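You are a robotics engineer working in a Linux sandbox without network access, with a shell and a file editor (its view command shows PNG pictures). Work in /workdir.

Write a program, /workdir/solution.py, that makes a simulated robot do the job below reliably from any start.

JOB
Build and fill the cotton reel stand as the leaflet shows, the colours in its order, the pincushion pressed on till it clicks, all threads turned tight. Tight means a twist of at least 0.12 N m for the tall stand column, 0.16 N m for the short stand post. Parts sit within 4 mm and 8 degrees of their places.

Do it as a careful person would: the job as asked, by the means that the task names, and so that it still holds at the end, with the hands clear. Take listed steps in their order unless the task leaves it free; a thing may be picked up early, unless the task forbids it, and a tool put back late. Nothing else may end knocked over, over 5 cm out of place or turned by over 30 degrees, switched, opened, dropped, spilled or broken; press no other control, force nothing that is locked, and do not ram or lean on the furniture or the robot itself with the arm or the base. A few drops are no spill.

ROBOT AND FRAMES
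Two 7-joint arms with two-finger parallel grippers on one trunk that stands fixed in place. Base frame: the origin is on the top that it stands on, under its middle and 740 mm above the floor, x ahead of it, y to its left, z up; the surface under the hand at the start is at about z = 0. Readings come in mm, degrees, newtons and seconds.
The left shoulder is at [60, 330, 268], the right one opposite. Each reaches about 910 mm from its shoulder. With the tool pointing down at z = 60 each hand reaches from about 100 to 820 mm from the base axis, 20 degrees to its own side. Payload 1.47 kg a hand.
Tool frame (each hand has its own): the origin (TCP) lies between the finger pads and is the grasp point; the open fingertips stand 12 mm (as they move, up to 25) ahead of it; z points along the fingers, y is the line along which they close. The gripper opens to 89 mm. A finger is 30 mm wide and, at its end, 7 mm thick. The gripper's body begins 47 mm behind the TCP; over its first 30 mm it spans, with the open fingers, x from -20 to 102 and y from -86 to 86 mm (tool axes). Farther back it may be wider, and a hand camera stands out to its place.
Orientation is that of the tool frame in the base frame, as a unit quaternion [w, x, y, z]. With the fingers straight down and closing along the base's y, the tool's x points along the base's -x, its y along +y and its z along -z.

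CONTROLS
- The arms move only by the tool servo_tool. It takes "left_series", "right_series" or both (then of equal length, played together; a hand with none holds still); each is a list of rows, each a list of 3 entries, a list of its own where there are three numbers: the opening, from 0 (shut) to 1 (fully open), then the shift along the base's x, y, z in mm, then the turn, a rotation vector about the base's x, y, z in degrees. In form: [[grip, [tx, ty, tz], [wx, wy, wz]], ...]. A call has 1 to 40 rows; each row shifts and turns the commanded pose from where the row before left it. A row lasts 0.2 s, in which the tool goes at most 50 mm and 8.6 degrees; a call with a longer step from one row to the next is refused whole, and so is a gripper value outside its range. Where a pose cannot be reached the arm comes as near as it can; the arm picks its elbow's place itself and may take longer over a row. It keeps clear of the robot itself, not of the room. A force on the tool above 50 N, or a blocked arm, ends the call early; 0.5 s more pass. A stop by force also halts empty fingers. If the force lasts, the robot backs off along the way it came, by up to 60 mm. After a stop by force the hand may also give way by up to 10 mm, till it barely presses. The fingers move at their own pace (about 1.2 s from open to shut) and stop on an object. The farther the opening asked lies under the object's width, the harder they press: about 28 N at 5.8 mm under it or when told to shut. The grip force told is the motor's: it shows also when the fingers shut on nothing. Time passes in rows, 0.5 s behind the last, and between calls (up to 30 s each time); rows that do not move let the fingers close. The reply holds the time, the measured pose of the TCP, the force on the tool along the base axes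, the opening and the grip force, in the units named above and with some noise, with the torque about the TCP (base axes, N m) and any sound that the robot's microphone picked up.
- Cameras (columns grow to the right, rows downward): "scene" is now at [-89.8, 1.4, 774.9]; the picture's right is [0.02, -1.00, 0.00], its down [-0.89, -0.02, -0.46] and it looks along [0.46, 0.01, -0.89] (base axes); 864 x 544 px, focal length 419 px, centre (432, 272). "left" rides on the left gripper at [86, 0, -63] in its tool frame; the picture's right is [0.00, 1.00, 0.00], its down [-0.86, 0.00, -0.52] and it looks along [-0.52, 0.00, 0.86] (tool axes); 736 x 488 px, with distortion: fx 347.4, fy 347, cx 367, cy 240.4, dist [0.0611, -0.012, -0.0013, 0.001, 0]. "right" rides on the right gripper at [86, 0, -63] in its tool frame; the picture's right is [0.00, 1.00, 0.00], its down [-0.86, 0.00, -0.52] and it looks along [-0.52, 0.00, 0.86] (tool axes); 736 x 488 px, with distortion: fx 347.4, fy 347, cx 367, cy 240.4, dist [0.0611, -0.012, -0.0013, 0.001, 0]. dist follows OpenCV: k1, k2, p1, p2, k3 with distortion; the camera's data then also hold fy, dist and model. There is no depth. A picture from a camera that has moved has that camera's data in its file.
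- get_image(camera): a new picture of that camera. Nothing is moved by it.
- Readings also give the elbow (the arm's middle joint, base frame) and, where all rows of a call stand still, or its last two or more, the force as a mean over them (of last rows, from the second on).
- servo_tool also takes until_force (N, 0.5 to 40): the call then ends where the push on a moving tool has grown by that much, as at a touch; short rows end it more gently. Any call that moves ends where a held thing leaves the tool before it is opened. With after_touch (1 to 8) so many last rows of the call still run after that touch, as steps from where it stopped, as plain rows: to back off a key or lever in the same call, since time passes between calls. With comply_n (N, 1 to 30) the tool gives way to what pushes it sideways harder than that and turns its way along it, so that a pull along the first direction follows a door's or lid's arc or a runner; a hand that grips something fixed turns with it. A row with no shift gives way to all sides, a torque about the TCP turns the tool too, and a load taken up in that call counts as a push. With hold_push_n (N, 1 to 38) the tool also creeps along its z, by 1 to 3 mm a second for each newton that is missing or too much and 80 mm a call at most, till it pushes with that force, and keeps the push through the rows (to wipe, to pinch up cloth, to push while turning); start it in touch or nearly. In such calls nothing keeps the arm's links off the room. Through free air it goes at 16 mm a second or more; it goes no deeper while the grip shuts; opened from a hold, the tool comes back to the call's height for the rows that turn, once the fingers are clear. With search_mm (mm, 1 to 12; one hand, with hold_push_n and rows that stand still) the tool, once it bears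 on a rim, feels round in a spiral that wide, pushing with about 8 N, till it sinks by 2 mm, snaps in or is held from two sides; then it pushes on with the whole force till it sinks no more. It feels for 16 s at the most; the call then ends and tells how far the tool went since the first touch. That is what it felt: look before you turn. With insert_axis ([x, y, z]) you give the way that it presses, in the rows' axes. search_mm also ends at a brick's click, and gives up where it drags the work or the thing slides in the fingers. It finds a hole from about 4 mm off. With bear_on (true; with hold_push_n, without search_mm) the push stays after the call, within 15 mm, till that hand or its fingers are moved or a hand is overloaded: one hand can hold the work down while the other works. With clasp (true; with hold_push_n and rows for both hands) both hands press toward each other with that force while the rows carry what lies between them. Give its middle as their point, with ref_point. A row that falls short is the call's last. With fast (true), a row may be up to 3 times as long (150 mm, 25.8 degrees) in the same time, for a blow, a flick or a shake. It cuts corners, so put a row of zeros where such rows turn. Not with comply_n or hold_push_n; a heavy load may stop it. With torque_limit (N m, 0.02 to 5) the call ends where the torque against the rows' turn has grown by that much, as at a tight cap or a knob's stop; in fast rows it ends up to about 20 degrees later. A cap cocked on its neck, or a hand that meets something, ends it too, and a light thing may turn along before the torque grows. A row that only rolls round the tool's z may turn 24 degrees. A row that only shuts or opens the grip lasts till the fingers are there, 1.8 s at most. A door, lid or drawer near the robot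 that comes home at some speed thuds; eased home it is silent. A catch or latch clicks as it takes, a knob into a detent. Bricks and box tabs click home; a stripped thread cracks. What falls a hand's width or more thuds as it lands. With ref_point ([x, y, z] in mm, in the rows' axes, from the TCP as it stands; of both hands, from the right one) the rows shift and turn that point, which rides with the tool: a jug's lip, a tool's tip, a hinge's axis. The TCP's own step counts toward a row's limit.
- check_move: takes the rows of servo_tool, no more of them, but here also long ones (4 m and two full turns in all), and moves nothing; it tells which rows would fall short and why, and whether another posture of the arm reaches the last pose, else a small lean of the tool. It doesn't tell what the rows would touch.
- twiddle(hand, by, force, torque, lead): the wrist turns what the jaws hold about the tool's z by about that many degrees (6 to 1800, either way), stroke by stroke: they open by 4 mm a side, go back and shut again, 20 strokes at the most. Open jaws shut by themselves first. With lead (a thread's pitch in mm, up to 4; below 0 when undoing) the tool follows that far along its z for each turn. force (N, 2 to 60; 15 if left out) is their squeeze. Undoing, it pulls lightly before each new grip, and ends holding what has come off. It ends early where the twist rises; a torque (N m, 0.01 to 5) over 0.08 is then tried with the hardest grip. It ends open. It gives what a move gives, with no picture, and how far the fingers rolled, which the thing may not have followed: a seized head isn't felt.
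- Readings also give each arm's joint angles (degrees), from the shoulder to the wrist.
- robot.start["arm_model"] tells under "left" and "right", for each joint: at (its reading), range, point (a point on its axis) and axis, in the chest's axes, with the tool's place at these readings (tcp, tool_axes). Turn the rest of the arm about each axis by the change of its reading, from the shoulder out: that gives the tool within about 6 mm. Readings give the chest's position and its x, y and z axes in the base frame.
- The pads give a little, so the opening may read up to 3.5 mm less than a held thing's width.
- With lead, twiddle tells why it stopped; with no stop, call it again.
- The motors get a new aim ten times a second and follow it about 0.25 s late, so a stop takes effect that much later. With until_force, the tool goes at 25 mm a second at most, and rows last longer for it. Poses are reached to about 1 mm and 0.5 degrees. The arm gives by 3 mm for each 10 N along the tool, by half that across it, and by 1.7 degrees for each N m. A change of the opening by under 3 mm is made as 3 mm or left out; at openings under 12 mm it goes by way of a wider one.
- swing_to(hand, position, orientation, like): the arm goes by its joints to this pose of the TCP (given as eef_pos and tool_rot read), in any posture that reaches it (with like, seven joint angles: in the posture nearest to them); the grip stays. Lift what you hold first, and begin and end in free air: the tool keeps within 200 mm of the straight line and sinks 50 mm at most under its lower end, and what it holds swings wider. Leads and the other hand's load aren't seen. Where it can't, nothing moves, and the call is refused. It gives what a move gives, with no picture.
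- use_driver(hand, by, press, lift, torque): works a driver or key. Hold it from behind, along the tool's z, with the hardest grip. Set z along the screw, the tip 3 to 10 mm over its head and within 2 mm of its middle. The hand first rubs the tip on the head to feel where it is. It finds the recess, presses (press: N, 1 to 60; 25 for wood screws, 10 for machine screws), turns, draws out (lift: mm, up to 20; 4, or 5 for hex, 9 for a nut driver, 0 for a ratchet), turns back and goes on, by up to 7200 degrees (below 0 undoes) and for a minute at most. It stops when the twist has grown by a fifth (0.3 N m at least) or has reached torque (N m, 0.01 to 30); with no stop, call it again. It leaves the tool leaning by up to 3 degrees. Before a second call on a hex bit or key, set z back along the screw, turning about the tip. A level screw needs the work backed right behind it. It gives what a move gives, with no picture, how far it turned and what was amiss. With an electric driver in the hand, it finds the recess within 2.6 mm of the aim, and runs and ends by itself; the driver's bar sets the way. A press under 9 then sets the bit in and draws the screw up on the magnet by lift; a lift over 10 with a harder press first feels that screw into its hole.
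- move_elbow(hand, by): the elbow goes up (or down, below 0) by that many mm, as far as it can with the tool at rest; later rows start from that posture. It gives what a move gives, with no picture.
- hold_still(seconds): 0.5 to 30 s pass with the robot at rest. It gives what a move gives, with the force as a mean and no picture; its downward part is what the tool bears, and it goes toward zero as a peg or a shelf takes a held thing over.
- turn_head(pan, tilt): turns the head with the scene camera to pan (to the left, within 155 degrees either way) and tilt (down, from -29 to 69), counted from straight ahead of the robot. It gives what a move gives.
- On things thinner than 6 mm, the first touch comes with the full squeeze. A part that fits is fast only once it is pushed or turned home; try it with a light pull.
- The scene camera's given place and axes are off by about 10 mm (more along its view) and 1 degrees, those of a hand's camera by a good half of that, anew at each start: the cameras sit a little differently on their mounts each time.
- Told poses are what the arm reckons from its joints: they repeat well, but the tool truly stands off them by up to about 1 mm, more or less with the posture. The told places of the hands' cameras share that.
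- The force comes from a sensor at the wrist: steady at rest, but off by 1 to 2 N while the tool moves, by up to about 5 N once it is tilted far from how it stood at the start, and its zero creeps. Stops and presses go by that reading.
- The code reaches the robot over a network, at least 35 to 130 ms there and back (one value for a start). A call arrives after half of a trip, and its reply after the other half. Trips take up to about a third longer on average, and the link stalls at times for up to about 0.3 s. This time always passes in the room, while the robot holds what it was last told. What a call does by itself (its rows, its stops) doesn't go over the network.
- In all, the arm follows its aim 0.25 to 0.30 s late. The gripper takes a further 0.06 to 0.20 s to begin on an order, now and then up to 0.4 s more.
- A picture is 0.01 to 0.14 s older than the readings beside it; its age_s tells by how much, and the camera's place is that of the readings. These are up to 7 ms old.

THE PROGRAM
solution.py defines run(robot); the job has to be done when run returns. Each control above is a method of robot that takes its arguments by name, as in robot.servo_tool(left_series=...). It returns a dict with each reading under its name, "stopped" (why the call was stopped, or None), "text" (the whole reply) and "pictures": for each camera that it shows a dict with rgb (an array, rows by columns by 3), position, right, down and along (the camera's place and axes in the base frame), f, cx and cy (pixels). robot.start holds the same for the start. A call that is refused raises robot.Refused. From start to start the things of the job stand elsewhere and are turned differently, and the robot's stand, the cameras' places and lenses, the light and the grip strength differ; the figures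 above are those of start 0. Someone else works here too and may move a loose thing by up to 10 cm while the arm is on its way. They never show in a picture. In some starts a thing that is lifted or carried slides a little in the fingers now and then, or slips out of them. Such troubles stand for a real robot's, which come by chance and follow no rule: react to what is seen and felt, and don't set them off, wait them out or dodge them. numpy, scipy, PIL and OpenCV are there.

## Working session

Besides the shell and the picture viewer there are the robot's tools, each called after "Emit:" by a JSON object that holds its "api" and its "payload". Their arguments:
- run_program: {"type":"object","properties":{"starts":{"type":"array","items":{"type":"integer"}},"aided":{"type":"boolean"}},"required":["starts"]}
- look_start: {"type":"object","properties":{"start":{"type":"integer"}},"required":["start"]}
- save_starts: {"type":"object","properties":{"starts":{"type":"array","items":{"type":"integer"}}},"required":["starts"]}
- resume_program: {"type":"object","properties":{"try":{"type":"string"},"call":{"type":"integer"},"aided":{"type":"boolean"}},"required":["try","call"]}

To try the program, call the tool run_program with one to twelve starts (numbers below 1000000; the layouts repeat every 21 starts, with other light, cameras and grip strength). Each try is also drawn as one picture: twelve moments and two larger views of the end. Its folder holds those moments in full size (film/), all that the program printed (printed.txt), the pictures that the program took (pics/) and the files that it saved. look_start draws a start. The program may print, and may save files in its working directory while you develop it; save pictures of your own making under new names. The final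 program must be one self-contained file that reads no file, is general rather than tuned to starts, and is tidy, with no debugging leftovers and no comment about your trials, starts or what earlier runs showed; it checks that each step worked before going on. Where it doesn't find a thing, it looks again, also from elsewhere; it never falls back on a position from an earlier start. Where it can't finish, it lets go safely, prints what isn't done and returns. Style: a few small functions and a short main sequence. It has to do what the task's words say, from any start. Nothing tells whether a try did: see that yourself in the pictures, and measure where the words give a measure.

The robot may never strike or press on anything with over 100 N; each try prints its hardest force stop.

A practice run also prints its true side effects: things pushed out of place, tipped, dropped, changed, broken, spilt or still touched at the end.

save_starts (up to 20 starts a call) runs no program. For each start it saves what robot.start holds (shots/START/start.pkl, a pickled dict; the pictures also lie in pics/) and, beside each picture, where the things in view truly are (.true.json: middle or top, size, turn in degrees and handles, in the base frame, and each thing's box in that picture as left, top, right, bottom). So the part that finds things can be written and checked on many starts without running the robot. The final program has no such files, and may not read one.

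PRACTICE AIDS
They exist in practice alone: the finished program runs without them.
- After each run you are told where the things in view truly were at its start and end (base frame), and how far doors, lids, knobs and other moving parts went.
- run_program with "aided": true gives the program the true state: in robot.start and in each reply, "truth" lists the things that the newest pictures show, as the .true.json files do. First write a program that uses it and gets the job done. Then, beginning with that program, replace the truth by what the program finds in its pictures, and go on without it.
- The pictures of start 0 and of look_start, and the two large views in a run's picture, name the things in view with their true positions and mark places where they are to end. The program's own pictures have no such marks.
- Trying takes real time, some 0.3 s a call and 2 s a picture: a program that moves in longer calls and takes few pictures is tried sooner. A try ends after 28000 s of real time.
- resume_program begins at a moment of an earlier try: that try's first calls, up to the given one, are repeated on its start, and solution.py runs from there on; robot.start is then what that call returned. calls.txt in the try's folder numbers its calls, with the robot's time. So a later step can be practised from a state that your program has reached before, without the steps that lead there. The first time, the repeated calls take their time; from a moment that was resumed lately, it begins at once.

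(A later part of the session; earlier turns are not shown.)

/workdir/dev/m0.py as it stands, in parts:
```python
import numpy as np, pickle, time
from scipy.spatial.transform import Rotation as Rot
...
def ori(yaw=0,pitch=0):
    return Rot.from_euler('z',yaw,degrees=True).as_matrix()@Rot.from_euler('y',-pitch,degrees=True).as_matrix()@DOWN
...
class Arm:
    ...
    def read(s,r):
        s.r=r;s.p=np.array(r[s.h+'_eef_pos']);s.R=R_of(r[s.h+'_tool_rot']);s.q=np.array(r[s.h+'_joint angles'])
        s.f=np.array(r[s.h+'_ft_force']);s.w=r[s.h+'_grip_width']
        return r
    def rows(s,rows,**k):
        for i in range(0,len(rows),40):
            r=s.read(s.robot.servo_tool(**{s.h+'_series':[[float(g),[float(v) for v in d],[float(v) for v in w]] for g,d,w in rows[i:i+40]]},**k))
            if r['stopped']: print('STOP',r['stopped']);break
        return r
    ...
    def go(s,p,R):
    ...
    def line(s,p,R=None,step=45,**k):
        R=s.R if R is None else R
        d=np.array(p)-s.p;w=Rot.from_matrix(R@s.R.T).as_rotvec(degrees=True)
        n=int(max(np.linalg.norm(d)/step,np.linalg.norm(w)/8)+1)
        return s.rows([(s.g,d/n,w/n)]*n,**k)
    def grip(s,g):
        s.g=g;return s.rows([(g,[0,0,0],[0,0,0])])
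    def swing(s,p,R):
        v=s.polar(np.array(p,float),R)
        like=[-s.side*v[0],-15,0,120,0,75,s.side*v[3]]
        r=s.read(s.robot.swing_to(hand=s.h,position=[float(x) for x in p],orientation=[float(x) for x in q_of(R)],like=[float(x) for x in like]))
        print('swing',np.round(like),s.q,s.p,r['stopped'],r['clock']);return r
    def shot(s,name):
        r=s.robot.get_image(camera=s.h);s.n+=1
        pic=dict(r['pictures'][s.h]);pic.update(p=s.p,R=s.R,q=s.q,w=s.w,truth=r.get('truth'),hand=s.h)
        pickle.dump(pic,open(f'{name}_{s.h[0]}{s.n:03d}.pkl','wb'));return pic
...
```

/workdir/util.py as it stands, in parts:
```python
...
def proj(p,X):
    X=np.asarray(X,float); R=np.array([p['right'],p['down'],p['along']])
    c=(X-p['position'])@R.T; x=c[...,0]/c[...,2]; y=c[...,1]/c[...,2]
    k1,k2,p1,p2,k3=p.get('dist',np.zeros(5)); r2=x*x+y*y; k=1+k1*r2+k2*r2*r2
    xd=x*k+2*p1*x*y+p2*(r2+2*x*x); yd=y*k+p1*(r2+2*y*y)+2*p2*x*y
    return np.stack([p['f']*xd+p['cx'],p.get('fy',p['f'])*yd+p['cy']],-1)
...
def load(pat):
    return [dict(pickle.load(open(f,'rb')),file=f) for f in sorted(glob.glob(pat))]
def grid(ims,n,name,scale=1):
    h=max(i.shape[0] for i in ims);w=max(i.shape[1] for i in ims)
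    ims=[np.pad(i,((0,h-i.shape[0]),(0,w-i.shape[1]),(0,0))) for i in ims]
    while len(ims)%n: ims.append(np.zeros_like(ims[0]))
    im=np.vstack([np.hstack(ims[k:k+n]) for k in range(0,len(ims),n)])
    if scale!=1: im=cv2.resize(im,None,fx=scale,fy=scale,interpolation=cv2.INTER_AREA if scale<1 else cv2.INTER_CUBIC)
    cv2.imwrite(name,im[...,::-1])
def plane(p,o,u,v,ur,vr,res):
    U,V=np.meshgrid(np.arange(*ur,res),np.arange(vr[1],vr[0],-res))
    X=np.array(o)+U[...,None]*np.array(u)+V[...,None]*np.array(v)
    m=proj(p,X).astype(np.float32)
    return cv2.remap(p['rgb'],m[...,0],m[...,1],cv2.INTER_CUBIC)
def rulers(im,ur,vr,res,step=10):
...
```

View /workdir/tmp/a.png

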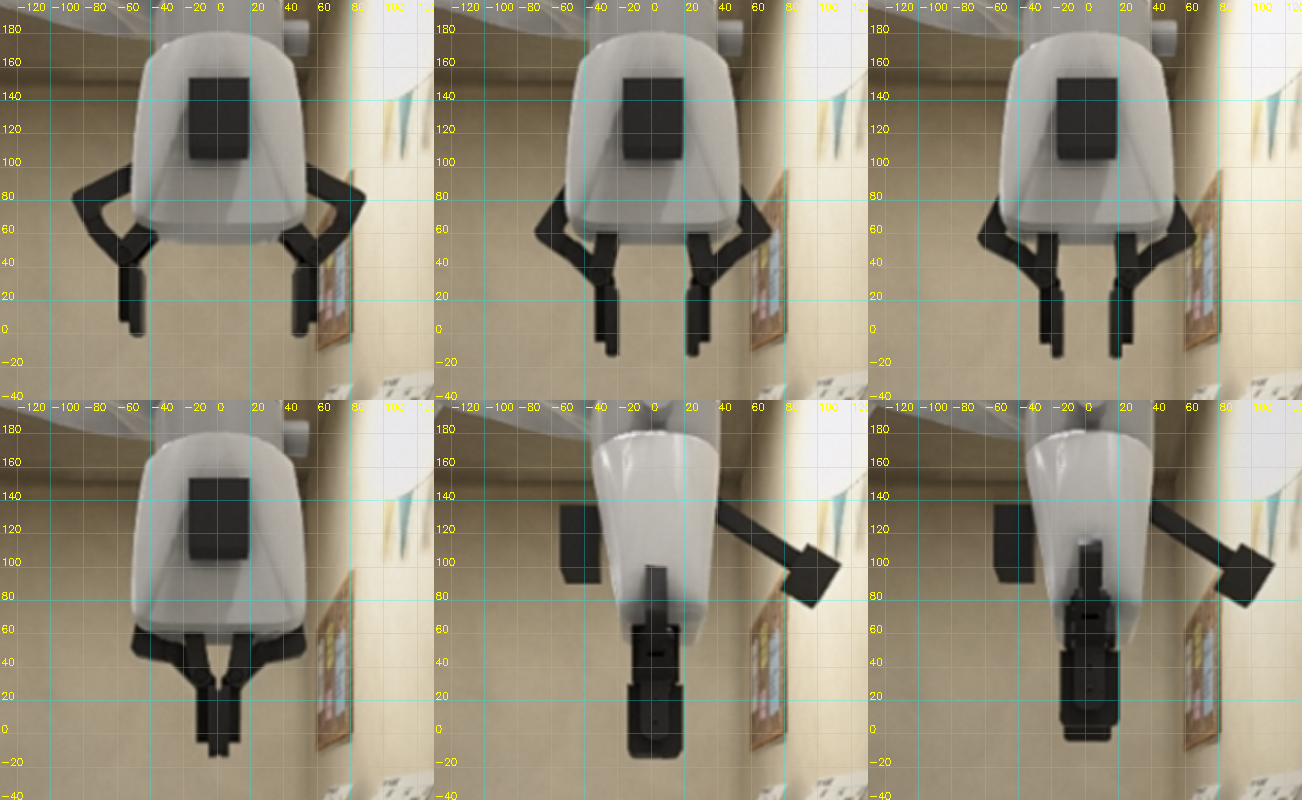

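```bash
cd /workdir; python3 -c "
from util import *
np.set_printoptions(suppress=True,linewidth=200)
from scipy.spatial.transform import Rotation as Rot
M=np.array([[0,-.8557,-.5174],[1,0,0],[0,-.5174,.8557]])
for h in 'lr':
  for p in load(f'runs/005_start0/foot_{h}*')+load(f'runs/005_start0/grip*_{h}*')[:4]:
    R=np.array([p['right'],p['down'],p['along']]).T
    d=p['position']-p['p']-p['R']@[86,0,-63]
    print(p['hand'],d.round(1),(p['R'].T@d).round(1),Rot.from_matrix(p['R'].T@R@M.T).as_rotvec(degrees=True).round(2),p['age_s'])
"
```

```text
left [ 0.3 -0.7  0.7] [ 0.3  0.7 -0.7] [-0.    0.1   0.07] 0.021
left [ 0.4 -0.8  0.4] [ 0.8  0.3 -0.4] [ 0.07  0.01 -0.07] 0.047
left [ 0.5 -0.5  0.6] [ 0.5 -0.5 -0.6] [ 0.03 -0.05 -0.02] 0.04
left [ 0.4 -0.4  0.3] [-0.  -0.5 -0.3] [-0.08  0.02 -0.05] 0.053
left [-0.3 -0.9  0.3] [ 0.3 -0.9 -0.3] [-0.11 -0.01 -0.12] 0.036
left [0.1 0.1 0.3] [ 0.1  0.1 -0.3] [-0.1   0.03 -0.03] 0.049
left [ 0.4 -0.5  0.5] [-0.1  0.7 -0.5] [-0.12  0.07 -0.03] 0.041
left [ 0.3 -0.4  0.4] [ 0.4  0.4 -0.2] [-0.01  0.04 -0.06] 0.047
left [ 0.4 -0.6  0.5] [ 0.7 -0.4 -0.1] [ 0.04 -0.09 -0.05] 0.046
left [-0.2 -0.5  0.7] [ 0.5  0.2 -0.7] [-0.03  0.1   0.11] 0.027
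left [ 0.  -0.2  0.3] [-0.1 -0.2 -0.3] [ 0.05 -0.01  0.02] 0.025
right [-1.4 -0.6 -0.6] [ 1.4 -0.6  0.6] [-0.05  0.04  0.08] 0.021
right [-1.3 -0.5 -0.4] [ 0.6 -1.3  0.4] [-0.06 -0.   -0.07] 0.024
right [-1.2 -0.4 -0.9] [-0.4 -1.2  0.9] [-0.05 -0.01 -0.03] 0.027
right [-0.9 -0.  -1. ] [-0.6 -0.6  1. ] [ 0.01  0.02 -0.04] 0.047
right [-0.7 -1.2 -0.9] [-0.7  1.2  0.9] [0.03 0.1  0.04] 0.049
right [-0.8 -0.7 -0.6] [-0.   1.   0.6] [-0.01 -0.01 -0.07] 0.032
right [-0.7 -0.5 -0.4] [0.5 0.7 0.4] [-0.06 -0.04 -0.02] 0.035
right [-1.3 -0.6 -0.7] [0.2 1.3 0.9] [0.02 0.24 0.04] 0.029
right [-1.  -0.8 -0.7] [-1.2  0.8  0.1] [-0.    0.1   0.01] 0.028
right [-1.1 -0.6 -0.5] [-0.8 -1.1  0.1] [0.12 0.05 0.  ] 0.027
right [-0.9 -0.4 -0.6] [-0.4 -0.9  0.6] [ 0.    0.08 -0.05] 0.029
right [-1.  -0.6 -0.9] [ 1.2 -0.6  0.5] [-0.14 -0.14  0.07] 0.027
right [-1.  -1.4 -1. ] [ 1.6  1.  -0.7] [ 0.06 -0.05 -0.01] 0.025
right [-1.  -1.4 -1. ] [ 1.6  1.  -0.7] [ 0.05 -0.04 -0.  ] 0.02
right [-1.  -1.4 -1. ] [ 1.6  1.  -0.7] [ 0.05 -0.04 -0.01] 0.025
right [-1.  -1.4 -1. ] [ 1.6  1.  -0.7] [ 0.05 -0.04 -0.01] 0.043
```

```bash
cd /workdir; cat > dev/cal0.py <<'EOF'
import sys; sys.path.insert(0,'/workdir')
from util import *
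from scipy.optimize import least_squares
from scipy.spatial.transform import Rotation as Rot
from scipy import ndimage as ndi
np.set_printoptions(suppress=True,linewidth=200,precision=2)
def cam(p,c,mode):
    R=np.array([p['right'],p['down'],p['along']]).T
    pos=p['position'] if mode==0 else p['p']+p['R']@[86,0,-63]
    q=dict(p);R2=R@Rot.from_rotvec(c[3:6],degrees=True).as_matrix()
    q['position']=pos+R@c[:3];q['right'],q['down'],q['along']=R2.T
    if len(c)>6:
        q['f']=p['f']*(1+c[6]/100);q['fy']=p['fy']*(1+c[6]/100)
    if len(c)>7:
        q['cx']=p['cx']+c[7];q['cy']=p['cy']+c[8]
    return q
def holes(f):
    a=np.radians(f[2]+45+90*np.arange(4));return np.stack([f[0]+f[4]*np.cos(a),f[1]+f[4]*np.sin(a),0*a+f[3]],1)
def ring(p,X):
    res=.2;ur=(-22,22)
    im=plane(p,X,[1,0,0],[0,1,0],ur,ur,res).astype(np.float32)
    y=np.clip(np.log((im[...,0]+8)/(im[...,2]+8)),-.1,.8)
    g=np.hypot(*np.mgrid[-45:46,-45:46])*res
    k=((g>4)&(g<6.6)).astype(np.float32);k=cv2.GaussianBlur(k,(0,0),1.5)
    s=cv2.matchTemplate(y,k,cv2.TM_CCOEFF_NORMED);i,j=np.unravel_index(s.argmax(),s.shape)
    if s.max()<.6 or min(i,j)<1 or max(i,j)>=len(s)-1: return None
    di=.5*(s[i-1,j]-s[i+1,j])/(s[i-1,j]-2*s[i,j]+s[i+1,j]);dj=.5*(s[i,j-1]-s[i,j+1])/(s[i,j-1]-2*s[i,j]+s[i,j+1])
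    return proj(p,X+[ur[0]+(j+dj+45)*res,ur[1]-(i+di+45)*res,0])
if __name__=='__main__':
  out={}
  for h in 'rl':
    P=load(f'runs/005_start0/foot_{h}*');f0=np.array([271,-18,-93,16,62.])
    obs=[(p,k,ring(p,X)) for p in P for k,X in enumerate(holes(f0))];obs=[o for o in obs if o[2] is not None]
    for mode in (0,1):
      for n in (6,7,9):
        fun=lambda v:np.concatenate([proj(cam(p,v[5:],mode),holes(v[:5])[k])-u for p,k,u in obs])
        r=least_squares(fun,np.r_[f0,np.zeros(n)],loss='soft_l1',f_scale=.5)
        print(h,mode,len(obs),r.x,'rms',np.sqrt(np.mean(r.fun**2)).round(3))
        if n==6: out[h,mode]=r.x[5:]
  pickle.dump(out,open('tmp/cal0.pkl','wb'))
EOF
python3 dev/cal0.py
```

```text
r 0 15 [270.28 -17.88 -91.93  19.47  62.51   0.62 -11.86   9.71  -0.33   0.3   -1.23] rms 0.332
r 0 15 [270.28 -17.89 -91.93  19.33  61.33   0.58 -11.67  11.14  -0.33   0.31  -1.22   1.45] rms 0.332
r 0 15 [270.25 -17.93 -92.8   18.94  58.84   1.09 -11.74  13.3   -3.94  -1.06  -0.62   3.88  -8.73  22.08] rms 0.304
r 1 15 [271.23 -17.28 -93.22  20.46  62.73   1.17 -12.03   8.4   -0.38   0.27  -0.03] rms 0.331
r 1 15 [271.23 -17.26 -93.18  20.66  64.43   1.23 -12.28   6.41  -0.37   0.26  -0.07  -2.03] rms 0.326
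r 1 15 [271.23 -17.26 -94.1   20.81  65.42   1.99 -12.29   5.14   0.26  -0.75   0.64  -2.95  -5.65  -3.52] rms 0.326
l 0 29 [271.1  -17.81 -92.85  20.55  63.88   0.59  -2.88  12.96  -0.35  -0.48  -0.25] rms 0.304
l 0 29 [271.11 -17.81 -92.76  20.29  62.73   0.55  -3.07  13.72  -0.4   -0.47  -0.33   1.68] rms 0.288
l 0 29 [271.12 -17.81 -92.77  20.25  62.52   0.57  -3.05  13.52  -0.56  -0.51  -0.32   2.13  -0.25   1.01] rms 0.288
l 1 29 [270.87 -17.3  -92.47  20.53  64.52   0.38  -2.59  10.48  -0.28  -0.43  -0.62] rms 0.301
l 1 29 [270.88 -17.3  -92.46  20.45  64.18   0.38  -2.65  10.59  -0.3   -0.43  -0.63   0.53] rms 0.299
l 1 29 [270.88 -17.3  -92.46  20.46  64.19   0.37  -2.65  10.61  -0.29  -0.46  -0.62   0.51  -0.2   -0.03] rms 0.299
```

```bash
cd /workdir; cat > dev/cal1.py <<'EOF'
from cal0 import *
C=pickle.load(open('tmp/cal0.pkl','rb'));out={}
for h in 'rl':
    P=load(f'runs/005_start0/foot_{h}*');f0=np.array([271,-18,-93,20,64.])
    obs=[(p,k,ring(cam(p,C[h,0],0),X)) for p in P for k,X in enumerate(holes(f0))];obs=[o for o in obs if o[2] is not None]
    for mode in (0,1):
      for n in (6,7,9):
        fun=lambda v:np.concatenate([proj(cam(p,v[5:],mode),holes(v[:5])[k])-u for p,k,u in obs])
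        r=least_squares(fun,np.r_[f0,np.zeros(n)],loss='soft_l1',f_scale=.5)
        print(h,mode,len(obs),r.x,'rms',np.sqrt(np.mean(r.fun**2)).round(3))
        if n==6: out[h,mode]=r.x[5:]
pickle.dump(out,open('tmp/cal1.pkl','wb'))
ims=[]
for name,t,ur,vr in [('col',[474,-240],(-30,30),(-10,130)),('post',[208,-171],(-30,30),(-10,70)),('cush',[405,-300],(-50,50),(-10,70)),('sreel',[151,-146],(-30,30),(-10,70)),('lreel',[372,347],(-30,30),(-10,70)),('plate',[442,27],(-55,55),(-10,70))]:
    p=load(f'runs/005_start0/{name}_*')[-1];p=cam(p,out[p['hand'][0],0],0)
    d=np.array([*t,0])-p['position'];u=np.array([d[1],-d[0],0]);u/=np.linalg.norm(u)
    ims.append(rulers(plane(p,[*t,0],u,[0,0,1],ur,vr,.2),ur,vr,.2))
grid([ims[0],np.vstack([np.hstack(ims[1:2]+ims[3:5]),np.pad(ims[2],((0,0),(0,400),(0,0)))])],2,'tmp/a.png')
a=cv2.imread('tmp/a.png');cv2.imwrite('tmp/a.png',np.hstack([a[:,:300],a[:,900:]]))
EOF
python3 dev/cal1.py
```

```text
r 0 38 [270.31 -17.81 -92.7   19.92  63.36   1.34 -11.1    6.48  -0.11   0.18  -0.54] rms 0.301
r 0 38 [270.31 -17.82 -92.69  19.89  63.19   1.33 -11.09   6.51  -0.11   0.18  -0.55   0.27] rms 0.3
r 0 38 [270.31 -17.81 -92.71  19.92  63.35   1.35 -11.11   6.46  -0.03   0.14  -0.54   0.02  -0.23  -0.51] rms 0.3
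r 1 38 [271.31 -17.21 -92.37  20.95  63.34   0.67 -11.16   6.17  -0.12   0.33  -0.86] rms 0.301
r 1 38 [271.31 -17.22 -92.35  20.85  62.83   0.65 -11.14   6.25  -0.14   0.33  -0.88   0.84] rms 0.299
r 1 38 [271.31 -17.21 -92.37  21.08  64.01   0.74 -11.32   5.93   0.52   0.35  -0.87  -1.06   0.3   -4.04] rms 0.293
l 0 32 [271.07 -17.8  -92.93  20.85  64.17   0.87  -2.2   11.59  -0.2   -0.54  -0.19] rms 0.293
l 0 32 [271.08 -17.81 -92.9   20.72  63.62   0.84  -2.29  11.96  -0.23  -0.54  -0.23   0.79] rms 0.29
l 0 32 [271.09 -17.82 -92.92  20.54  62.87   0.91  -2.31  11.5   -0.76  -0.64  -0.21   2.29  -0.55   3.43] rms 0.284
l 1 32 [270.84 -17.32 -92.62  20.78  64.67   0.49  -1.94   9.62  -0.14  -0.45  -0.5 ] rms 0.304
l 1 32 [270.84 -17.32 -92.62  20.81  64.83   0.49  -1.92   9.56  -0.13  -0.45  -0.49  -0.24] rms 0.304
l 1 32 [270.85 -17.33 -92.66  20.68  64.31   0.52  -1.93   9.34  -0.48  -0.62  -0.46   0.72  -1.03   2.22] rms 0.301
```

View /workdir/tmp/a.png

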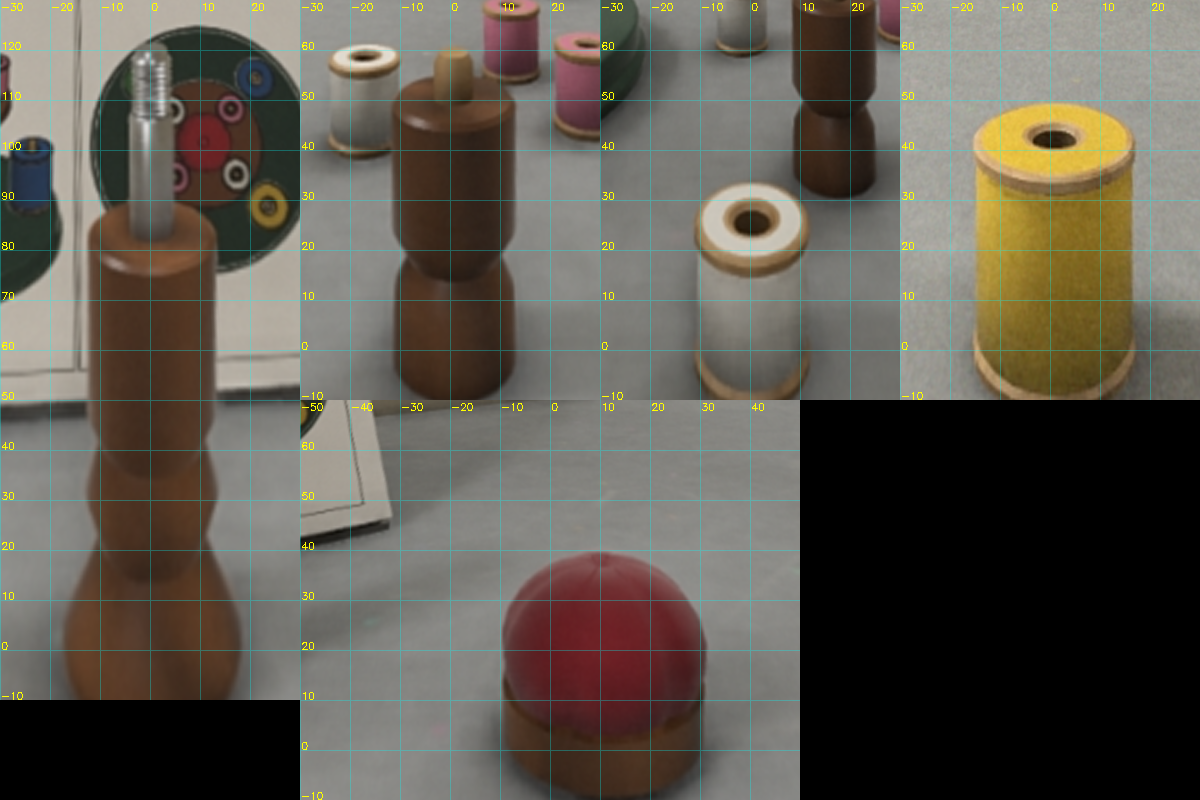

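```bash
cd /workdir; cat >> dev/m0.py <<'EOF'
    def say(s,tag):
        r=s.r;skip=('left_','right_','chest','head','clock','pictures','truth','text','left joints','right joints')
        print(tag,'t',r['clock'],'p',s.p,'f',s.f,'tq',r[s.h+'_torque'],'w',s.w,r[s.h+'_grip_force'],{k:v for k,v in r.items() if not k.startswith(skip) and v is not None})
    def to(s,p,R=None):
        s.line(p,R)
    def settle(s,p,R):
        for i in range(3):
            s.line(p,R)
            e=s.p-p
            print('  err',e.round(2),Rot.from_matrix(s.R@R.T).as_rotvec(degrees=True).round(2))
            if np.abs(e).max()<.3:break
    def call(s,name,**k):
        return s.read(getattr(s.robot,name)(hand=s.h,**k))
EOF
cat > dev/e2.py <<'EOF'
def run(robot):
    L=Arm(robot,'left');A=Arm(robot,'right')
    L.swing([330,300,260],ori(-90));
    A.swing([474,-240,220],ori(-90));A.grip(.55)
    A.line([474,-240,130]);A.shot('precol');A.settle(np.array([474,-240,80.]),ori(-90));A.grip(0);A.say('gripped');A.shot('heldcol')
    A.line([474,-240,200]);A.say('lifted');A.go([330,-30,260],ori(-90));A.shot('heldcol')
    L.go([330,120,230],ori(-90,59));L.shot('sidecol');L.go([330,120,150],ori(-90,85));L.shot('sidecol');L.go([330,300,260],ori(-90))
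    A.swing([271.3,-17.2,200],ori(-120));A.settle(np.array([271.3,-17.2,120]),ori(-120));A.shot('overstud')
    A.line([271.3,-17.2,95],step=3,until_force=5);A.say('touch');A.shot('onstud')
    A.rows([(0,[0,0,0],[0,0,0])]*3,hold_push_n=6,search_mm=3);A.say('search')
    for i in range(4):
        A.call('twiddle',by=1800,force=20,torque=.2,lead=1.25);A.say('tw');print(A.r['text'].split('\n')[-1])
        A.shot('tw')
        if A.r['stopped']:break
    print(A.r['text']);print(A.r['truth'])
EOF
cat dev/m0.py dev/e2.py > solution.py
```

```text
(no output)
```

Emit:
{"api": "run_program", "payload": {"starts": [0], "aided": true}}

```text
start 0: the program ran to its end; ended at 147 s after 30 calls; force stops 0; side effects: none; picture: runs/006_start0/film.png
truly, at the start (base frame, mm): iron stand foot middle [271.0, -18.0, 16.0], turned -93.0 degrees; brass reel pin middle [352.0, 223.0, 37.0], turned 98.0 degrees; brass reel pin middle [357.0, 189.0, 37.0], turned 98.0 degrees; brass reel pin middle [362.0, 155.0, 37.0], turned 98.0 degrees; brass reel pin middle [367.0, 122.0, 37.0], turned 98.0 degrees; large cotton reel middle [145.0, 212.0, 21.0], turned 39.0 degrees; large cotton reel middle [267.0, 172.0, 21.0], turned -70.0 degrees; large cotton reel middle [103.0, -1.0, 21.0], turned -119.0 degrees; large cotton reel middle [372.0, 347.0, 21.0], turned -65.0 degrees; upper tier plate middle [442.0, 27.0, 21.0], turned -176.0 degrees; small cotton reel middle [349.0, -197.0, 14.0], turned 56.0 degrees; small cotton reel middle [151.0, -146.0, 14.0], turned -157.0 degrees; small cotton reel middle [305.0, -219.0, 14.0], turned 96.0 degrees; small cotton reel middle [295.0, -144.0, 14.0], turned 44.0 degrees; tall stand column middle [474.0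, -240.0, 61.0], turned -83.0 degrees; short stand post middle [208.0, -171.0, 31.0], turned -61.0 degrees
truly, at the end (base frame, mm): iron stand foot middle [271.0, -18.0, 16.0], turned -93.0 degrees; brass reel pin middle [352.0, 223.0, 37.0], turned 98.0 degrees; brass reel pin middle [357.0, 189.0, 37.0], turned 98.0 degrees; brass reel pin middle [362.0, 155.0, 37.0], turned 98.0 degrees; brass reel pin middle [367.0, 122.0, 37.0], turned 98.0 degrees; large cotton reel middle [145.0, 212.0, 21.0], turned 39.0 degrees; large cotton reel middle [267.0, 172.0, 21.0], turned -70.0 degrees; large cotton reel middle [103.0, -1.0, 21.0], turned -119.0 degrees; large cotton reel middle [372.0, 347.0, 21.0], turned -65.0 degrees; upper tier plate middle [442.0, 27.0, 21.0], turned -176.0 degrees; small cotton reel middle [349.0, -197.0, 14.0], turned 56.0 degrees; small cotton reel middle [151.0, -146.0, 14.0], turned -157.0 degrees; small cotton reel middle [305.0, -219.0, 14.0], turned 96.0 degrees; small cotton reel middle [295.0, -144.0, 14.0], turned 44.0 degrees; tall stand column middle [271.0, -18.0, 81.0], turned -106.0 degrees; short stand post middle [208.0, -171.0, 31.0], turned -61.0 degrees
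1, 564.0]
chest position: [-0.0, 0.1, 268.2]
chest axes: [[1.0, 0.0, 0.0], [0.0, 1.0, 0.0], [0.0, 0.0, 1.0]]
head pan, tilt: [1.1, 62.8]
fingers rolled: 362.0
strokes: 5
stopped: the twist at the wrist rose to the torque asked for
[{'name': 'iron stand foot', 'centre': [271.0, -18.0, 16.0], 'size': [174.0, 174.0, 32.0], 'yaw': -93.0, 'tilt': 0, 'foot_top_z': [0.0, 32.0]}, {'name': 'brass reel pin', 'centre': [352.0, 223.0, 37.0], 'size': [7.0, 7.0, 64.0], 'yaw': 98.0, 'tilt': 0, 'foot_top_z': [5.0, 69.0]}, {'name': 'brass reel pin', 'centre': [357.0, 189.0, 37.0], 'size': [7.0, 7.0, 64.0], 'yaw': 98.0, 'tilt': 0, 'foot_top_z': [5.0, 69.0]}, {'name': 'brass reel pin', 'centre': [362.0, 155.0, 37.0], 'size': [7.0, 7.0, 64.0], 'yaw': 98.0, 'tilt': 0, 'foot_top_z': [5.0, 69.0]}, {'name': 'brass reel pin', 'centre': [367.0, 122.0, 37.0], 'size': [7.0, 7.0, 64.0], 'yaw': 98.0, 'tilt': 0, 'foot_top_z': [5.0, 69.0]}, {'name': 'large cotton reel', 'centre': [145.0, 212.0, 21.0], 'size': [32.0, 32.0, 42.0], 'yaw': 39.0, 'tilt': 0, 'foot_top_z': [0.0, 42.0]}, {'name': 'large cotton reel', 'centre': [267.0, 172.0, 21.0], 'size': [32.0, 32.0, 42.0], 'yaw': -70.0, 'tilt': 0, 'foot_top_z': [0.0, 42.0]}, {'name': 'large cotton reel', 'centre': [103.0, -1.0, 21.0], 'size': [32.0, 32.0, 42.0], 'yaw': -119.0, 'tilt': 0, 'foot_top_z': [0.0, 42.0]}, {'name': 'large cotton reel', 'centre': [372.0, 347.0, 21.0], 'size': [32.0, 32.0, 42.0], 'yaw': -65.0, 'tilt': 0, 'foot_top_z': [0.0, 42.0]}, {'name': 'upper tier plate', 'centre': [442.0, 27.0, 21.0], 'size': [92.0, 90.0, 42.0], 'yaw': -176.0, 'tilt': 0, 'foot_top_z': [0.0, 42.0]}, {'name': 'small cotton reel', 'centre': [349.0, -197.0, 14.0], 'size': [23.0, 23.0, 28.0], 'yaw': 56.0, 'tilt': 0, 'foot_top_z': [0.0, 28.0]}, {'name': 'small cotton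 reel', 'centre': [151.0, -146.0, 14.0], 'size': [23.0, 23.0, 28.0], 'yaw': -157.0, 'tilt': 0, 'foot_top_z': [0.0, 28.0]}, {'name': 'small cotton reel', 'centre': [305.0, -219.0, 14.0], 'size': [23.0, 23.0, 28.0], 'yaw': 96.0, 'tilt': 0, 'foot_top_z': [0.0, 28.0]}, {'name': 'small cotton reel', 'centre': [295.0, -144.0, 14.0], 'size': [23.0, 23.0, 28.0], 'yaw': 44.0, 'tilt': 0, 'foot_top_z': [0.0, 28.0]}, {'name': 'tall stand column', 'centre': [271.0, -18.0, 81.0], 'size': [36.0, 34.0, 122.0], 'yaw': -106.0, 'tilt': 0, 'foot_top_z': [20.0, 142.0]}, {'name': 'short stand post', 'centre': [208.0, -171.0, 31.0], 'size': [25.0, 25.0, 61.0], 'yaw': -61.0, 'tilt': 0, 'foot_top_z': [0.0, 61.0]}]
```

```bash
cd /workdir; cat $(ls -d runs/*|tail -1)/printed.txt | cut -c1-500 | tr -s ' ' | grep -v '^left_\|^right_\|^chest'
```

```text
swing [ 6. -15. 0. 120. 0. 75. 96.] [ -1. -41.8 5.7 146.8 3.9 74.8 92.2] [330.2 300.3 259.8] None 5.6
swing [ 12. -15. 0. 120. 0. 75. -78.] [ 21.7 -8.2 -9. 127.2 -1.6 61. -76.3] [ 473.8 -240. 219.8] None 7.6
 err [-0.3 -0.3 -0.2] [ 0.32 0.16 -0. ]
 err [0.4 1. 0.6] [-0.24 -0.41 -0. ]
 err [-0.1 -0.1 -0.4] [ 0.24 0.08 -0. ]
gripped t 14.4 p [ 474. -240.3 79.6] f [-0.3 -0.3 0. ] tq [0.04, -0.06, 0.01] w 25.5 28.4 {}
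lifted t 15.7 p [ 473.8 -239.8 200. ] f [ 0.4 -0.2 -0.2] tq [0.04, 0.05, 0.0] w 25.5 27.9 {}
right [330 -30 260] err [ 0.1 -0.4 0. ] [-0.2 -0. -0.2] [ 34.6 -14.1 12.3 126. 3. 68. -44.6] 42.0
left [330 120 230] err [ 0.6 -0.2 0.2] [ 0.5 -0.1 0. ] [ 19.7 -32.9 -12.3 160.7 63. 60.5 60.9] 128.0
left [330 120 150] err [-0.2 0.2 -0.1] [-0.4 -0.1 -0. ] [ 22.3 7.7 -29. 157.9 83.5 90.9 14.7] 128.0
left [330 300 260] err [-0.4 0.2 1.3] [-0.4 -0.1 0.2] [ 0.9 -41.8 3.9 146.7 3.1 75.1 93.2] 96.0
swing [ 56. -15. 0. 120. 0. 75. -4.] [ 5.580e+01 -1.600e+01 3.000e-01 1.383e+02 -1.000e-01 5.770e+01
 -3.800e+00] [270.9 -17.6 200. ] None 26.1
 err [0.7 0.2 0. ] [ 0.1 0.06 -0.1 ]
 err [-0.3 0.1 -0.3] [ 0.1 0.06 -0.1 ]
 err [-0.2 0.2 0.7] [0.1 0.06 0.41]
STOP stopped in row 7 (right hand): the force on the tool changed by as much as was asked; the commanded pose now lies on the row's line, as far along as the tool got
touch t 30.9 p [271.1 -17.4 104.6] f [-0.3 -0.3 0.5] tq [-0.04, 0.0, -0.01] w 25.5 28.3 {'stopped': "stopped in row 7 (right hand): the force on the tool changed by as much as was asked; the commanded pose now lies on the row's line, as far along as the tool got", 'stopped in row 7 (right hand)': "the force on the tool changed by as much as was asked; the commanded pose now lies on the row's line, as far along as the tool got"}
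STOP stopped in row 3 (right hand): it sank and bears again, or is held from two sides; the commanded pose is now the measured one
search t 36.8 p [271.1 -17.4 104.5] f [-0.5 0.2 -0.1] tq [0.06, -0.07, 0.0] w 25.5 28.0 {'stopped': 'stopped in row 3 (right hand): it sank and bears again, or is held from two sides; the commanded pose is now the measured one', 'the right tool went since the first touch': [-0.1, -0.1, 0.0], 'stopped in row 3 (right hand)': 'it sank and bears again, or is held from two sides; the commanded pose is now the measured one'}
tw t 101.0 p [271.2 -17.4 101.4] f [-0.9 -0.3 -0.4] tq [0.05, -0.14, 0.01] w 38.3 0.1 {'fingers rolled': 1060.0, 'strokes': 7}
strokes: 7
tw t 146.5 p [270.9 -17.4 99.2] f [-0.8 0. 0. ] tq [0.0, -0.13, 0.01] w 38.9 0.0 {'stopped': 'the twist at the wrist rose to the torque asked for', 'fingers rolled': 362.0, 'strokes': 5}
stopped: the twist at the wrist rose to the torque asked for
clock: 146.5
head pan, tilt: [1.1, 62.8]
fingers rolled: 362.0
strokes: 5
stopped: the twist at the wrist rose to the torque asked for
[{'name': 'iron stand foot', 'centre': [271.0, -18.0, 16.0], 'size': [174.0, 174.0, 32.0], 'yaw': -93.0, 'tilt': 0, 'foot_top_z': [0.0, 32.0]}, {'name': 'brass reel pin', 'centre': [352.0, 223.0, 37.0], 'size': [7.0, 7.0, 64.0], 'yaw': 98.0, 'tilt': 0, 'foot_top_z': [5.0, 69.0]}, {'name': 'brass reel pin', 'centre': [357.0, 189.0, 37.0], 'size': [7.0, 7.0, 64.0], 'yaw': 98.0, 'tilt': 0, 'foot_top_z': [5.0, 69.0]}, {'name': 'brass reel pin', 'centre': [362.0, 155.0, 37.0], 'size': [7.0, 7.0, 64.0
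```

```bash
cd /workdir; python3 -c "
from util import *
P=[load(f'runs/006_start0/{n}_*') for n in ['precol','heldcol','sidecol','overstud','tw']]
ims=[p['rgb'][:,118:618] for q in P for p in q]
grid(ims,4,'tmp/a.jpg',.8)"
```

```text
(no output)
```

View /workdir/tmp/a.jpg

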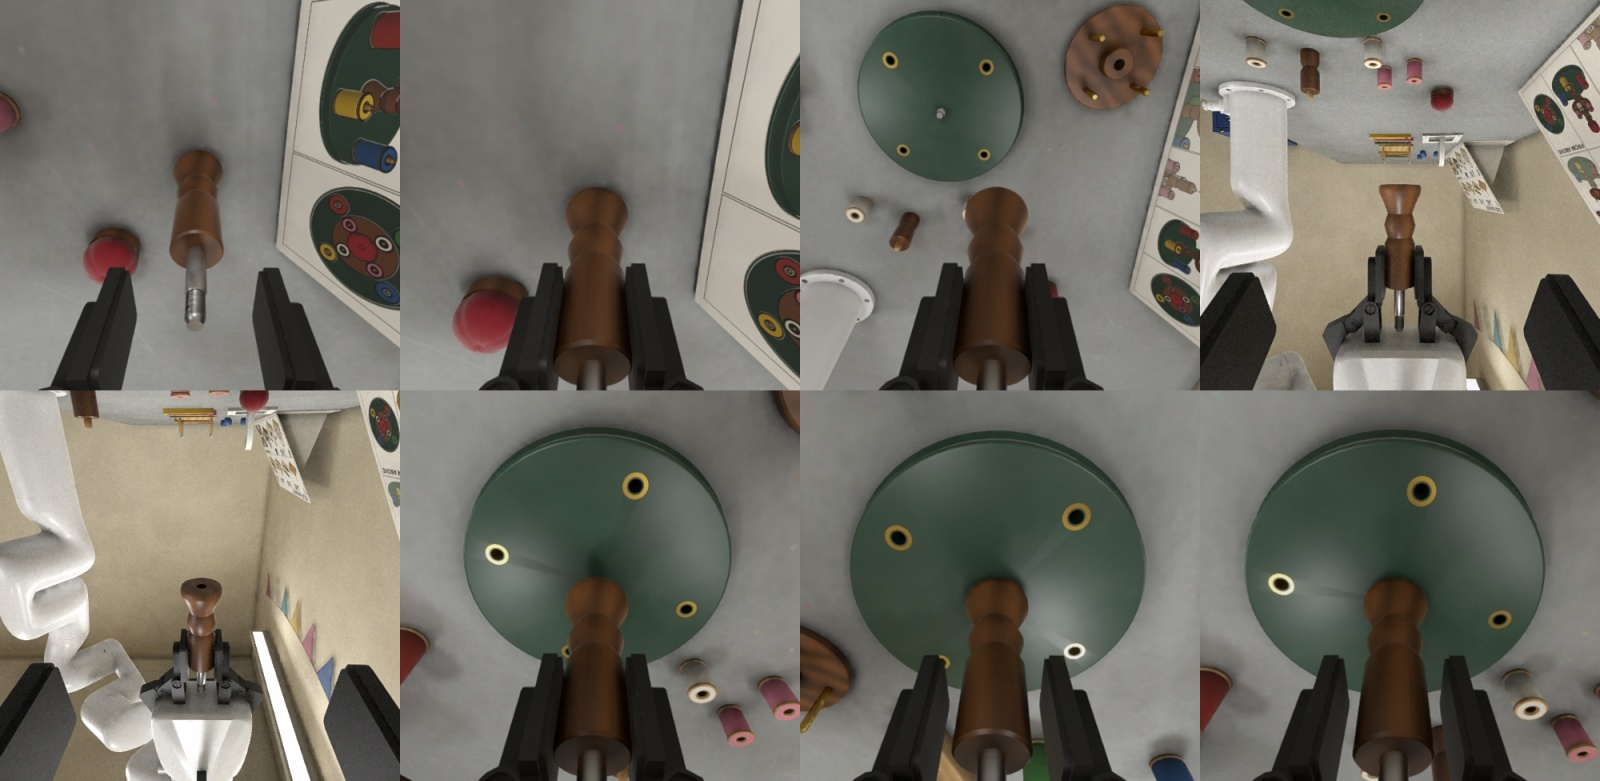

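```bash
cd /workdir; tail -3 runs/006_start0/calls.txt; sed -i 's/^import numpy as np, pickle, time/import numpy as np, pickle, time\nnp.set_printoptions(suppress=True,linewidth=200)\n_log=open("log.txt","w",buffering=1)\nimport builtins\ndef print(*a): builtins.print(*a,file=_log)/' dev/m0.py
sed -i "s/and v is not None})/and v is not None and not k.startswith('stopped in')})/; s/if r\['stopped'\]: print('STOP',r\['stopped'\]);break/if r['stopped']: break/" dev/m0.py
cat > dev/e3.py <<'EOF'
Z=[0,0,0]
def run(robot):
    L=Arm(robot,'left');A=Arm(robot,'right');A.g=.45
    A.line(A.p+[0,0,120]);A.swing([300,-200,250],ori(-120))
    for d in [[10,0,0],[.5,0,0],[.5,0,0],[.5,0,0],[-.5,0,0],[-.5,0,0],[-.5,0,0],[0,.3,0],[0,.3,0],[0,.3,0],[0,0,0],[0,0,0],[0,0,-10],[0,0,-10],[0,0,-10],[0,0,-10],[0,0,10]]:
        A.rows([(A.g,d,Z)]);p1=A.p;R1=A.R
        A.read(robot.hold_still(seconds=.5));print(d,p1,A.p,Rot.from_matrix(A.R@ori(-120).T).as_rotvec(degrees=True).round(2),A.f)
    A.swing([170,-736,300],ori(105))
    A=L
    hs=[np.array([270.8+64*np.cos(a),-17.3+64*np.sin(a)]) for a in np.radians(-92.7+45+90*np.arange(4))]
    pins=[(352,223),(357,189),(362,155),(367,122)]
    for k,(pin,h,yaw) in enumerate(zip(pins,hs,[132,-138,-48,42])):
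        if k==0: h=hs[1];yaw=-138
        elif k==1: h=hs[2];yaw=-70
        else: break
        R=ori(-82+0)
        R=ori(8+180) if k else ori(8)
        A.swing([*pin,200],R) if k else A.swing([*pin,200],R)
        A.grip(.25);A.line([*pin,110],R);A.shot('prepin');A.line([*pin,68],R);A.grip(0);A.say('grip');A.shot('heldpin')
        A.line([*pin,120],step=15);A.say('lift');A.line([*pin,190]);A.swing([*h,190],ori(yaw));A.shot('heldpin')
        off=np.array([0,0]) if k==0 else np.array([1.5,-1.5])
        A.line([*(h+off),90],ori(yaw));A.shot('overhole')
        A.line([*(h+off),60],step=4,until_force=4);A.say('touch');A.shot('touch')
        A.rows([(0,Z,Z)]*3,hold_push_n=12,search_mm=4);A.say('search')
        A.line(A.p+[0,0,-10],step=3,until_force=25);A.say('push')
        A.grip(.2);A.line(A.p+[0,0,100]);A.shot('after');print([t for t in A.r['truth'] if 'pin' in t['name']])
EOF
cat dev/m0.py dev/e3.py > solution.py
```

```text
28 101.0 s get_image
29 146.5 s twiddle
30 146.5 s get_image
```

Emit:
{"api": "resume_program", "payload": {"try": "006_start0", "call": 29, "aided": true}}

```text
start 0: the program ran to its end; ended at 267 s after 77 calls; force stops 0; side effects: none; picture: runs/007_start0/film.png
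truly, at the start (base frame, mm): iron stand foot middle [271.0, -18.0, 16.0], turned -93.0 degrees; brass reel pin middle [352.0, 223.0, 37.0], turned 98.0 degrees; brass reel pin middle [357.0, 189.0, 37.0], turned 98.0 degrees; brass reel pin middle [362.0, 155.0, 37.0], turned 98.0 degrees; brass reel pin middle [367.0, 122.0, 37.0], turned 98.0 degrees; large cotton reel middle [145.0, 212.0, 21.0], turned 39.0 degrees; large cotton reel middle [267.0, 172.0, 21.0], turned -70.0 degrees; large cotton reel middle [103.0, -1.0, 21.0], turned -119.0 degrees; large cotton reel middle [372.0, 347.0, 21.0], turned -65.0 degrees; upper tier plate middle [442.0, 27.0, 21.0], turned -176.0 degrees; small cotton reel middle [349.0, -197.0, 14.0], turned 56.0 degrees; small cotton reel middle [151.0, -146.0, 14.0], turned -157.0 degrees; small cotton reel middle [305.0, -219.0, 14.0], turned 96.0 degrees; small cotton reel middle [295.0, -144.0, 14.0], turned 44.0 degrees; tall stand column middle [474.0, -240.0, 61.0], turned -83.0 degrees; short stand post middle [208.0, -171.0, 31.0], turned -61.0 degrees
truly, at the end (base frame, mm): iron stand foot middle [270.0, -18.0, 16.0], turned -93.0 degrees; brass reel pin middle [318.0, 25.0, 38.0], turned -29.0 degrees; brass reel pin middle [227.0, 30.0, 38.0], turned -142.0 degrees; brass reel pin middle [362.0, 155.0, 37.0], turned 98.0 degrees; brass reel pin middle [367.0, 122.0, 37.0], turned 98.0 degrees; large cotton reel middle [145.0, 212.0, 21.0], turned 39.0 degrees; large cotton reel middle [267.0, 172.0, 21.0], turned -70.0 degrees; large cotton reel middle [103.0, -1.0, 21.0], turned -119.0 degrees; large cotton reel middle [372.0, 347.0, 21.0], turned -65.0 degrees; upper tier plate middle [442.0, 27.0,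 21.0], turned -176.0 degrees; small cotton reel middle [349.0, -197.0, 14.0], turned 56.0 degrees; small cotton reel middle [151.0, -146.0, 14.0], turned -157.0 degrees; small cotton reel middle [305.0, -219.0, 14.0], turned 96.0 degrees; small cotton reel middle [295.0, -144.0, 14.0], turned 44.0 degrees; tall stand column middle [270.0, -18.0, 81.0], turned -106.0 degrees; short stand post middle [208.0, -171.0, 31.0], turned -61.0 degrees
```

```bash
cd /workdir; cat $(ls -d runs/*|tail -1)/log.txt | cut -c1-700 | tr -s ' '
```

```text
swing [ 28. -15. 0. 120. 0. 75. -32.] [ 39.8 -41.7 -8.9 148.2 -6.3 73.2 -25. ] [ 299.9 -199.8 249.5] None 149.1
[10, 0, 0] [ 309.9 -200.7 249.3] [ 309.8 -200.6 249.5] [-0.1 -0.06 -0.1 ] [-0.9 -0.5 -0.3]
[0.5, 0, 0] [ 310.7 -200.4 249.5] [ 310.7 -200.3 249.6] [-0.1 -0.06 -0.1 ] [-0.9 -0.4 -0.2]
[0.5, 0, 0] [ 310.7 -200.3 249.6] [ 310.7 -200.3 249.6] [-0.1 -0.06 -0.1 ] [-0.8 -0.2 -0.1]
[0.5, 0, 0] [ 311.8 -200.6 250.5] [ 311.7 -200.5 250.4] [-0.1 -0.06 -0.1 ] [-0.8 -0.6 -0.3]
[-0.5, 0, 0] [ 310.7 -200.4 250.4] [ 310.8 -200.4 250.5] [-0.1 -0.06 -0.1 ] [-0.6 -0.5 -0.7]
[-0.5, 0, 0] [ 310.8 -200.4 250.5] [ 310.8 -200.4 250.5] [-0.1 -0.06 -0.1 ] [-0.7 -0.3 -0.6]
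[-0.5, 0, 0] [ 309.7 -200.5 250.1] [ 309.8 -200.5 250.1] [-0.1 -0.06 -0.1 ] [-0.6 0. -0.1]
[0, 0.3, 0] [ 309.5 -199.3 250.4] [ 309.5 -199.4 250.4] [-0.1 -0.06 -0.1 ] [-0.3 -0.2 -0.5]
[0, 0.3, 0] [ 309.6 -199.5 250.4] [ 309.5 -199.4 250.4] [-0.1 -0.06 -0.1 ] [-0.3 -0.4 -0.4]
[0, 0.3, 0] [ 309.6 -199.5 250.4] [ 309.6 -199.5 250.4] [-0.1 -0.06 -0.1 ] [-0.4 -0.2 -0.3]
[0, 0, 0] [ 309.6 -199.4 250.4] [ 309.6 -199.5 250.4] [-0.1 -0.06 -0.1 ] [-0.3 -0.1 -0.3]
[0, 0, 0] [ 309.6 -199.4 250.4] [ 309.5 -199.4 250.4] [-0.1 -0.06 -0.1 ] [-0.2 -0.1 -0.3]
[0, 0, -10] [ 310. -199.3 240.3] [ 309.9 -199.2 240.5] [-0.1 -0.06 -0.1 ] [-0.8 -0.2 -0.1]
[0, 0, -10] [ 310. -198.7 230.1] [ 309.8 -198.8 229.8] [-0.1 -0.06 -0.1 ] [-0.9 -0.4 -0.2]
[0, 0, -10] [ 309.9 -199. 219.6] [ 309.8 -198.8 219.7] [-0.1 -0.06 -0.1 ] [-0.9 -0.1 -0.4]
[0, 0, -10] [ 309.3 -199.4 209.7] [ 309.2 -199.3 209.9] [-0.1 -0.06 -0.1 ] [-0.5 0.4 -0.3]
[0, 0, 10] [ 309.9 -199.6 220.1] [ 310. -199.6 219.8] [-0.1 -0.06 -0.1 ] [-0.7 -0.2 0.2]
swing [-75. -15. 0. 120. 0. 75. 0.] [-72.9 -11.1 -1.8 116.9 -0.5 74.4 0.8] [ 170.1 -736.3 300.3] None 184.4
swing [ 20. -15. 0. 120. 0. 75. -152.] [ 40.7 -31.7 -18.9 149.2 -11. 61.6 -142.1] [352. 222.8 200.1] None 189.8
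grip t 195.4 p [352.2 223.2 68.4] f [-0.1 -0.3 0.2] tq [0.04, -0.02, -0.01] w 6.7 27.6 {}
lift t 196.9 p [352.3 222.5 119.9] f [-0.1 -0.1 0. ] tq [0.03, -0.02, -0.01] w 6.7 27.6 {}
swing [ 50. -15. 0. 120. 0. 75. 92.] [ 32.3 -11.2 16.7 135. 3.9 55.9 88.5] [318.7 25.8 189.5] None 203.4
touch t 207.0 p [318. 25.6 69.3] f [ 0. -0.5 1. ] tq [0.07, 0.0, -0.01] w 6.7 27.5 {'stopped': "stopped in row 8 (left hand): the force on the tool changed by as much as was asked; the commanded pose now lies on the row's line, as far along as the tool got"}
search t 224.3 p [317.3 23.8 66.7] f [1.2 3.3 3.7] tq [0.2, -0.06, -0.01] w 6.7 27.6 {'the left tool went since the first touch': [-0.8, -1.3, -2.4]}
push t 225.7 p [317.2 23.1 61.8] f [-3.9 7. 17.1] tq [0.36, 0.19, 0.01] w 6.7 27.5 {}
[{'name': 'brass reel pin', 'centre': [319.0, 25.0, 38.0], 'size': [7.0, 7.0, 64.0], 'yaw': -29.0, 'tilt': 0, 'foot_top_z': [6.0, 70.0]}, {'name': 'brass reel pin', 'centre': [357.0, 189.0, 37.0], 'size': [7.0, 7.0, 64.0], 'yaw': 98.0, 'tilt': 0, 'foot_top_z': [5.0, 69.0]}, {'name': 'brass reel pin', 'centre': [362.0, 155.0, 37.0], 'size': [7.0, 7.0, 64.0], 'yaw': 98.0, 'tilt': 0, 'foot_top_z': [5.0, 69.0]}, {'name': 'brass reel pin', 'centre': [367.0, 122.0, 37.0], 'size': [7.0, 7.0, 64.0], 'yaw': 98.0, 'tilt': 0, 'foot_top_z': [5.0, 69.0]}]
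swing [ 25. -15. 0. 120. 0. 75. 33.] [ 1.3 -28.3 22.2 146.4 11.8 60.6 23.1] [356.8 189.6 200.3] None 230.9
grip t 235.5 p [357.2 188.1 68.4] f [ 0. -0.1 0. ] tq [0.05, -0.01, -0.02] w 6.7 27.2 {}
lift t 237.0 p [357.5 189.2 120. ] f [ 0.2 -0.4 0.2] tq [0.04, 0.02, -0.01] w 6.7 27.9 {}
swing [ 61. -15. 0. 120. 0. 75. 171.] [ 36.1 -24. 23.2 145. 10.8 57.8 161.5] [227.8 30.4 190.2] None 241.6
touch t 244.3 p [229.1 28.3 82.7] f [0. 0.1 0.2] tq [0.04, 0.02, -0.02] w 6.7 27.7 {'stopped': "stopped in row 4 (left hand): the force on the tool changed by as much as was asked; the commanded pose now lies on the row's line, as far along as the tool got"}
search t 262.6 p [228.7 31.4 67. ] f [-10.7 0. 10.9] tq [0.03, 0.52, -0.03] w 6.7 27.3 {'the left tool went since the first touch': [-0.4, 3.1, -2.0]}
push t 264.0 p [229.7 27.9 61.5] f [-12.4 -2.4 17.7] tq [-0.08, 0.51, 0.01] w 6.7 28.1 {}
[{'name': 'brass reel pin', 'centre': [318.0, 25.0, 38.0], 'size': [7.0, 7.0, 64.0], 'yaw': -29.0, 'tilt': 0, 'foot_top_z': [6.0, 70.0]}, {'name': 'brass reel pin', 'centre': [227.0, 30.0, 38.0], 'size': [7.0, 7.0, 64.0], 'yaw': -142.0, 'tilt': 0, 'foot_top_z': [6.0, 70.0]}, {'name': 'brass reel pin', 'centre': [362.0, 155.0, 37.0], 'size': [7.0, 7.0, 64.0], 'yaw': 98.0, 'tilt': 0, 'foot_top_z': [5.0, 69.0]}, {'name': 'brass reel pin', 'centre': [367.0, 122.0, 37.0], 'size': [7.0, 7.0, 64.0], 'yaw': 98.0, 'tilt': 0, 'foot_top_z': [5.0, 69.0]}]
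```

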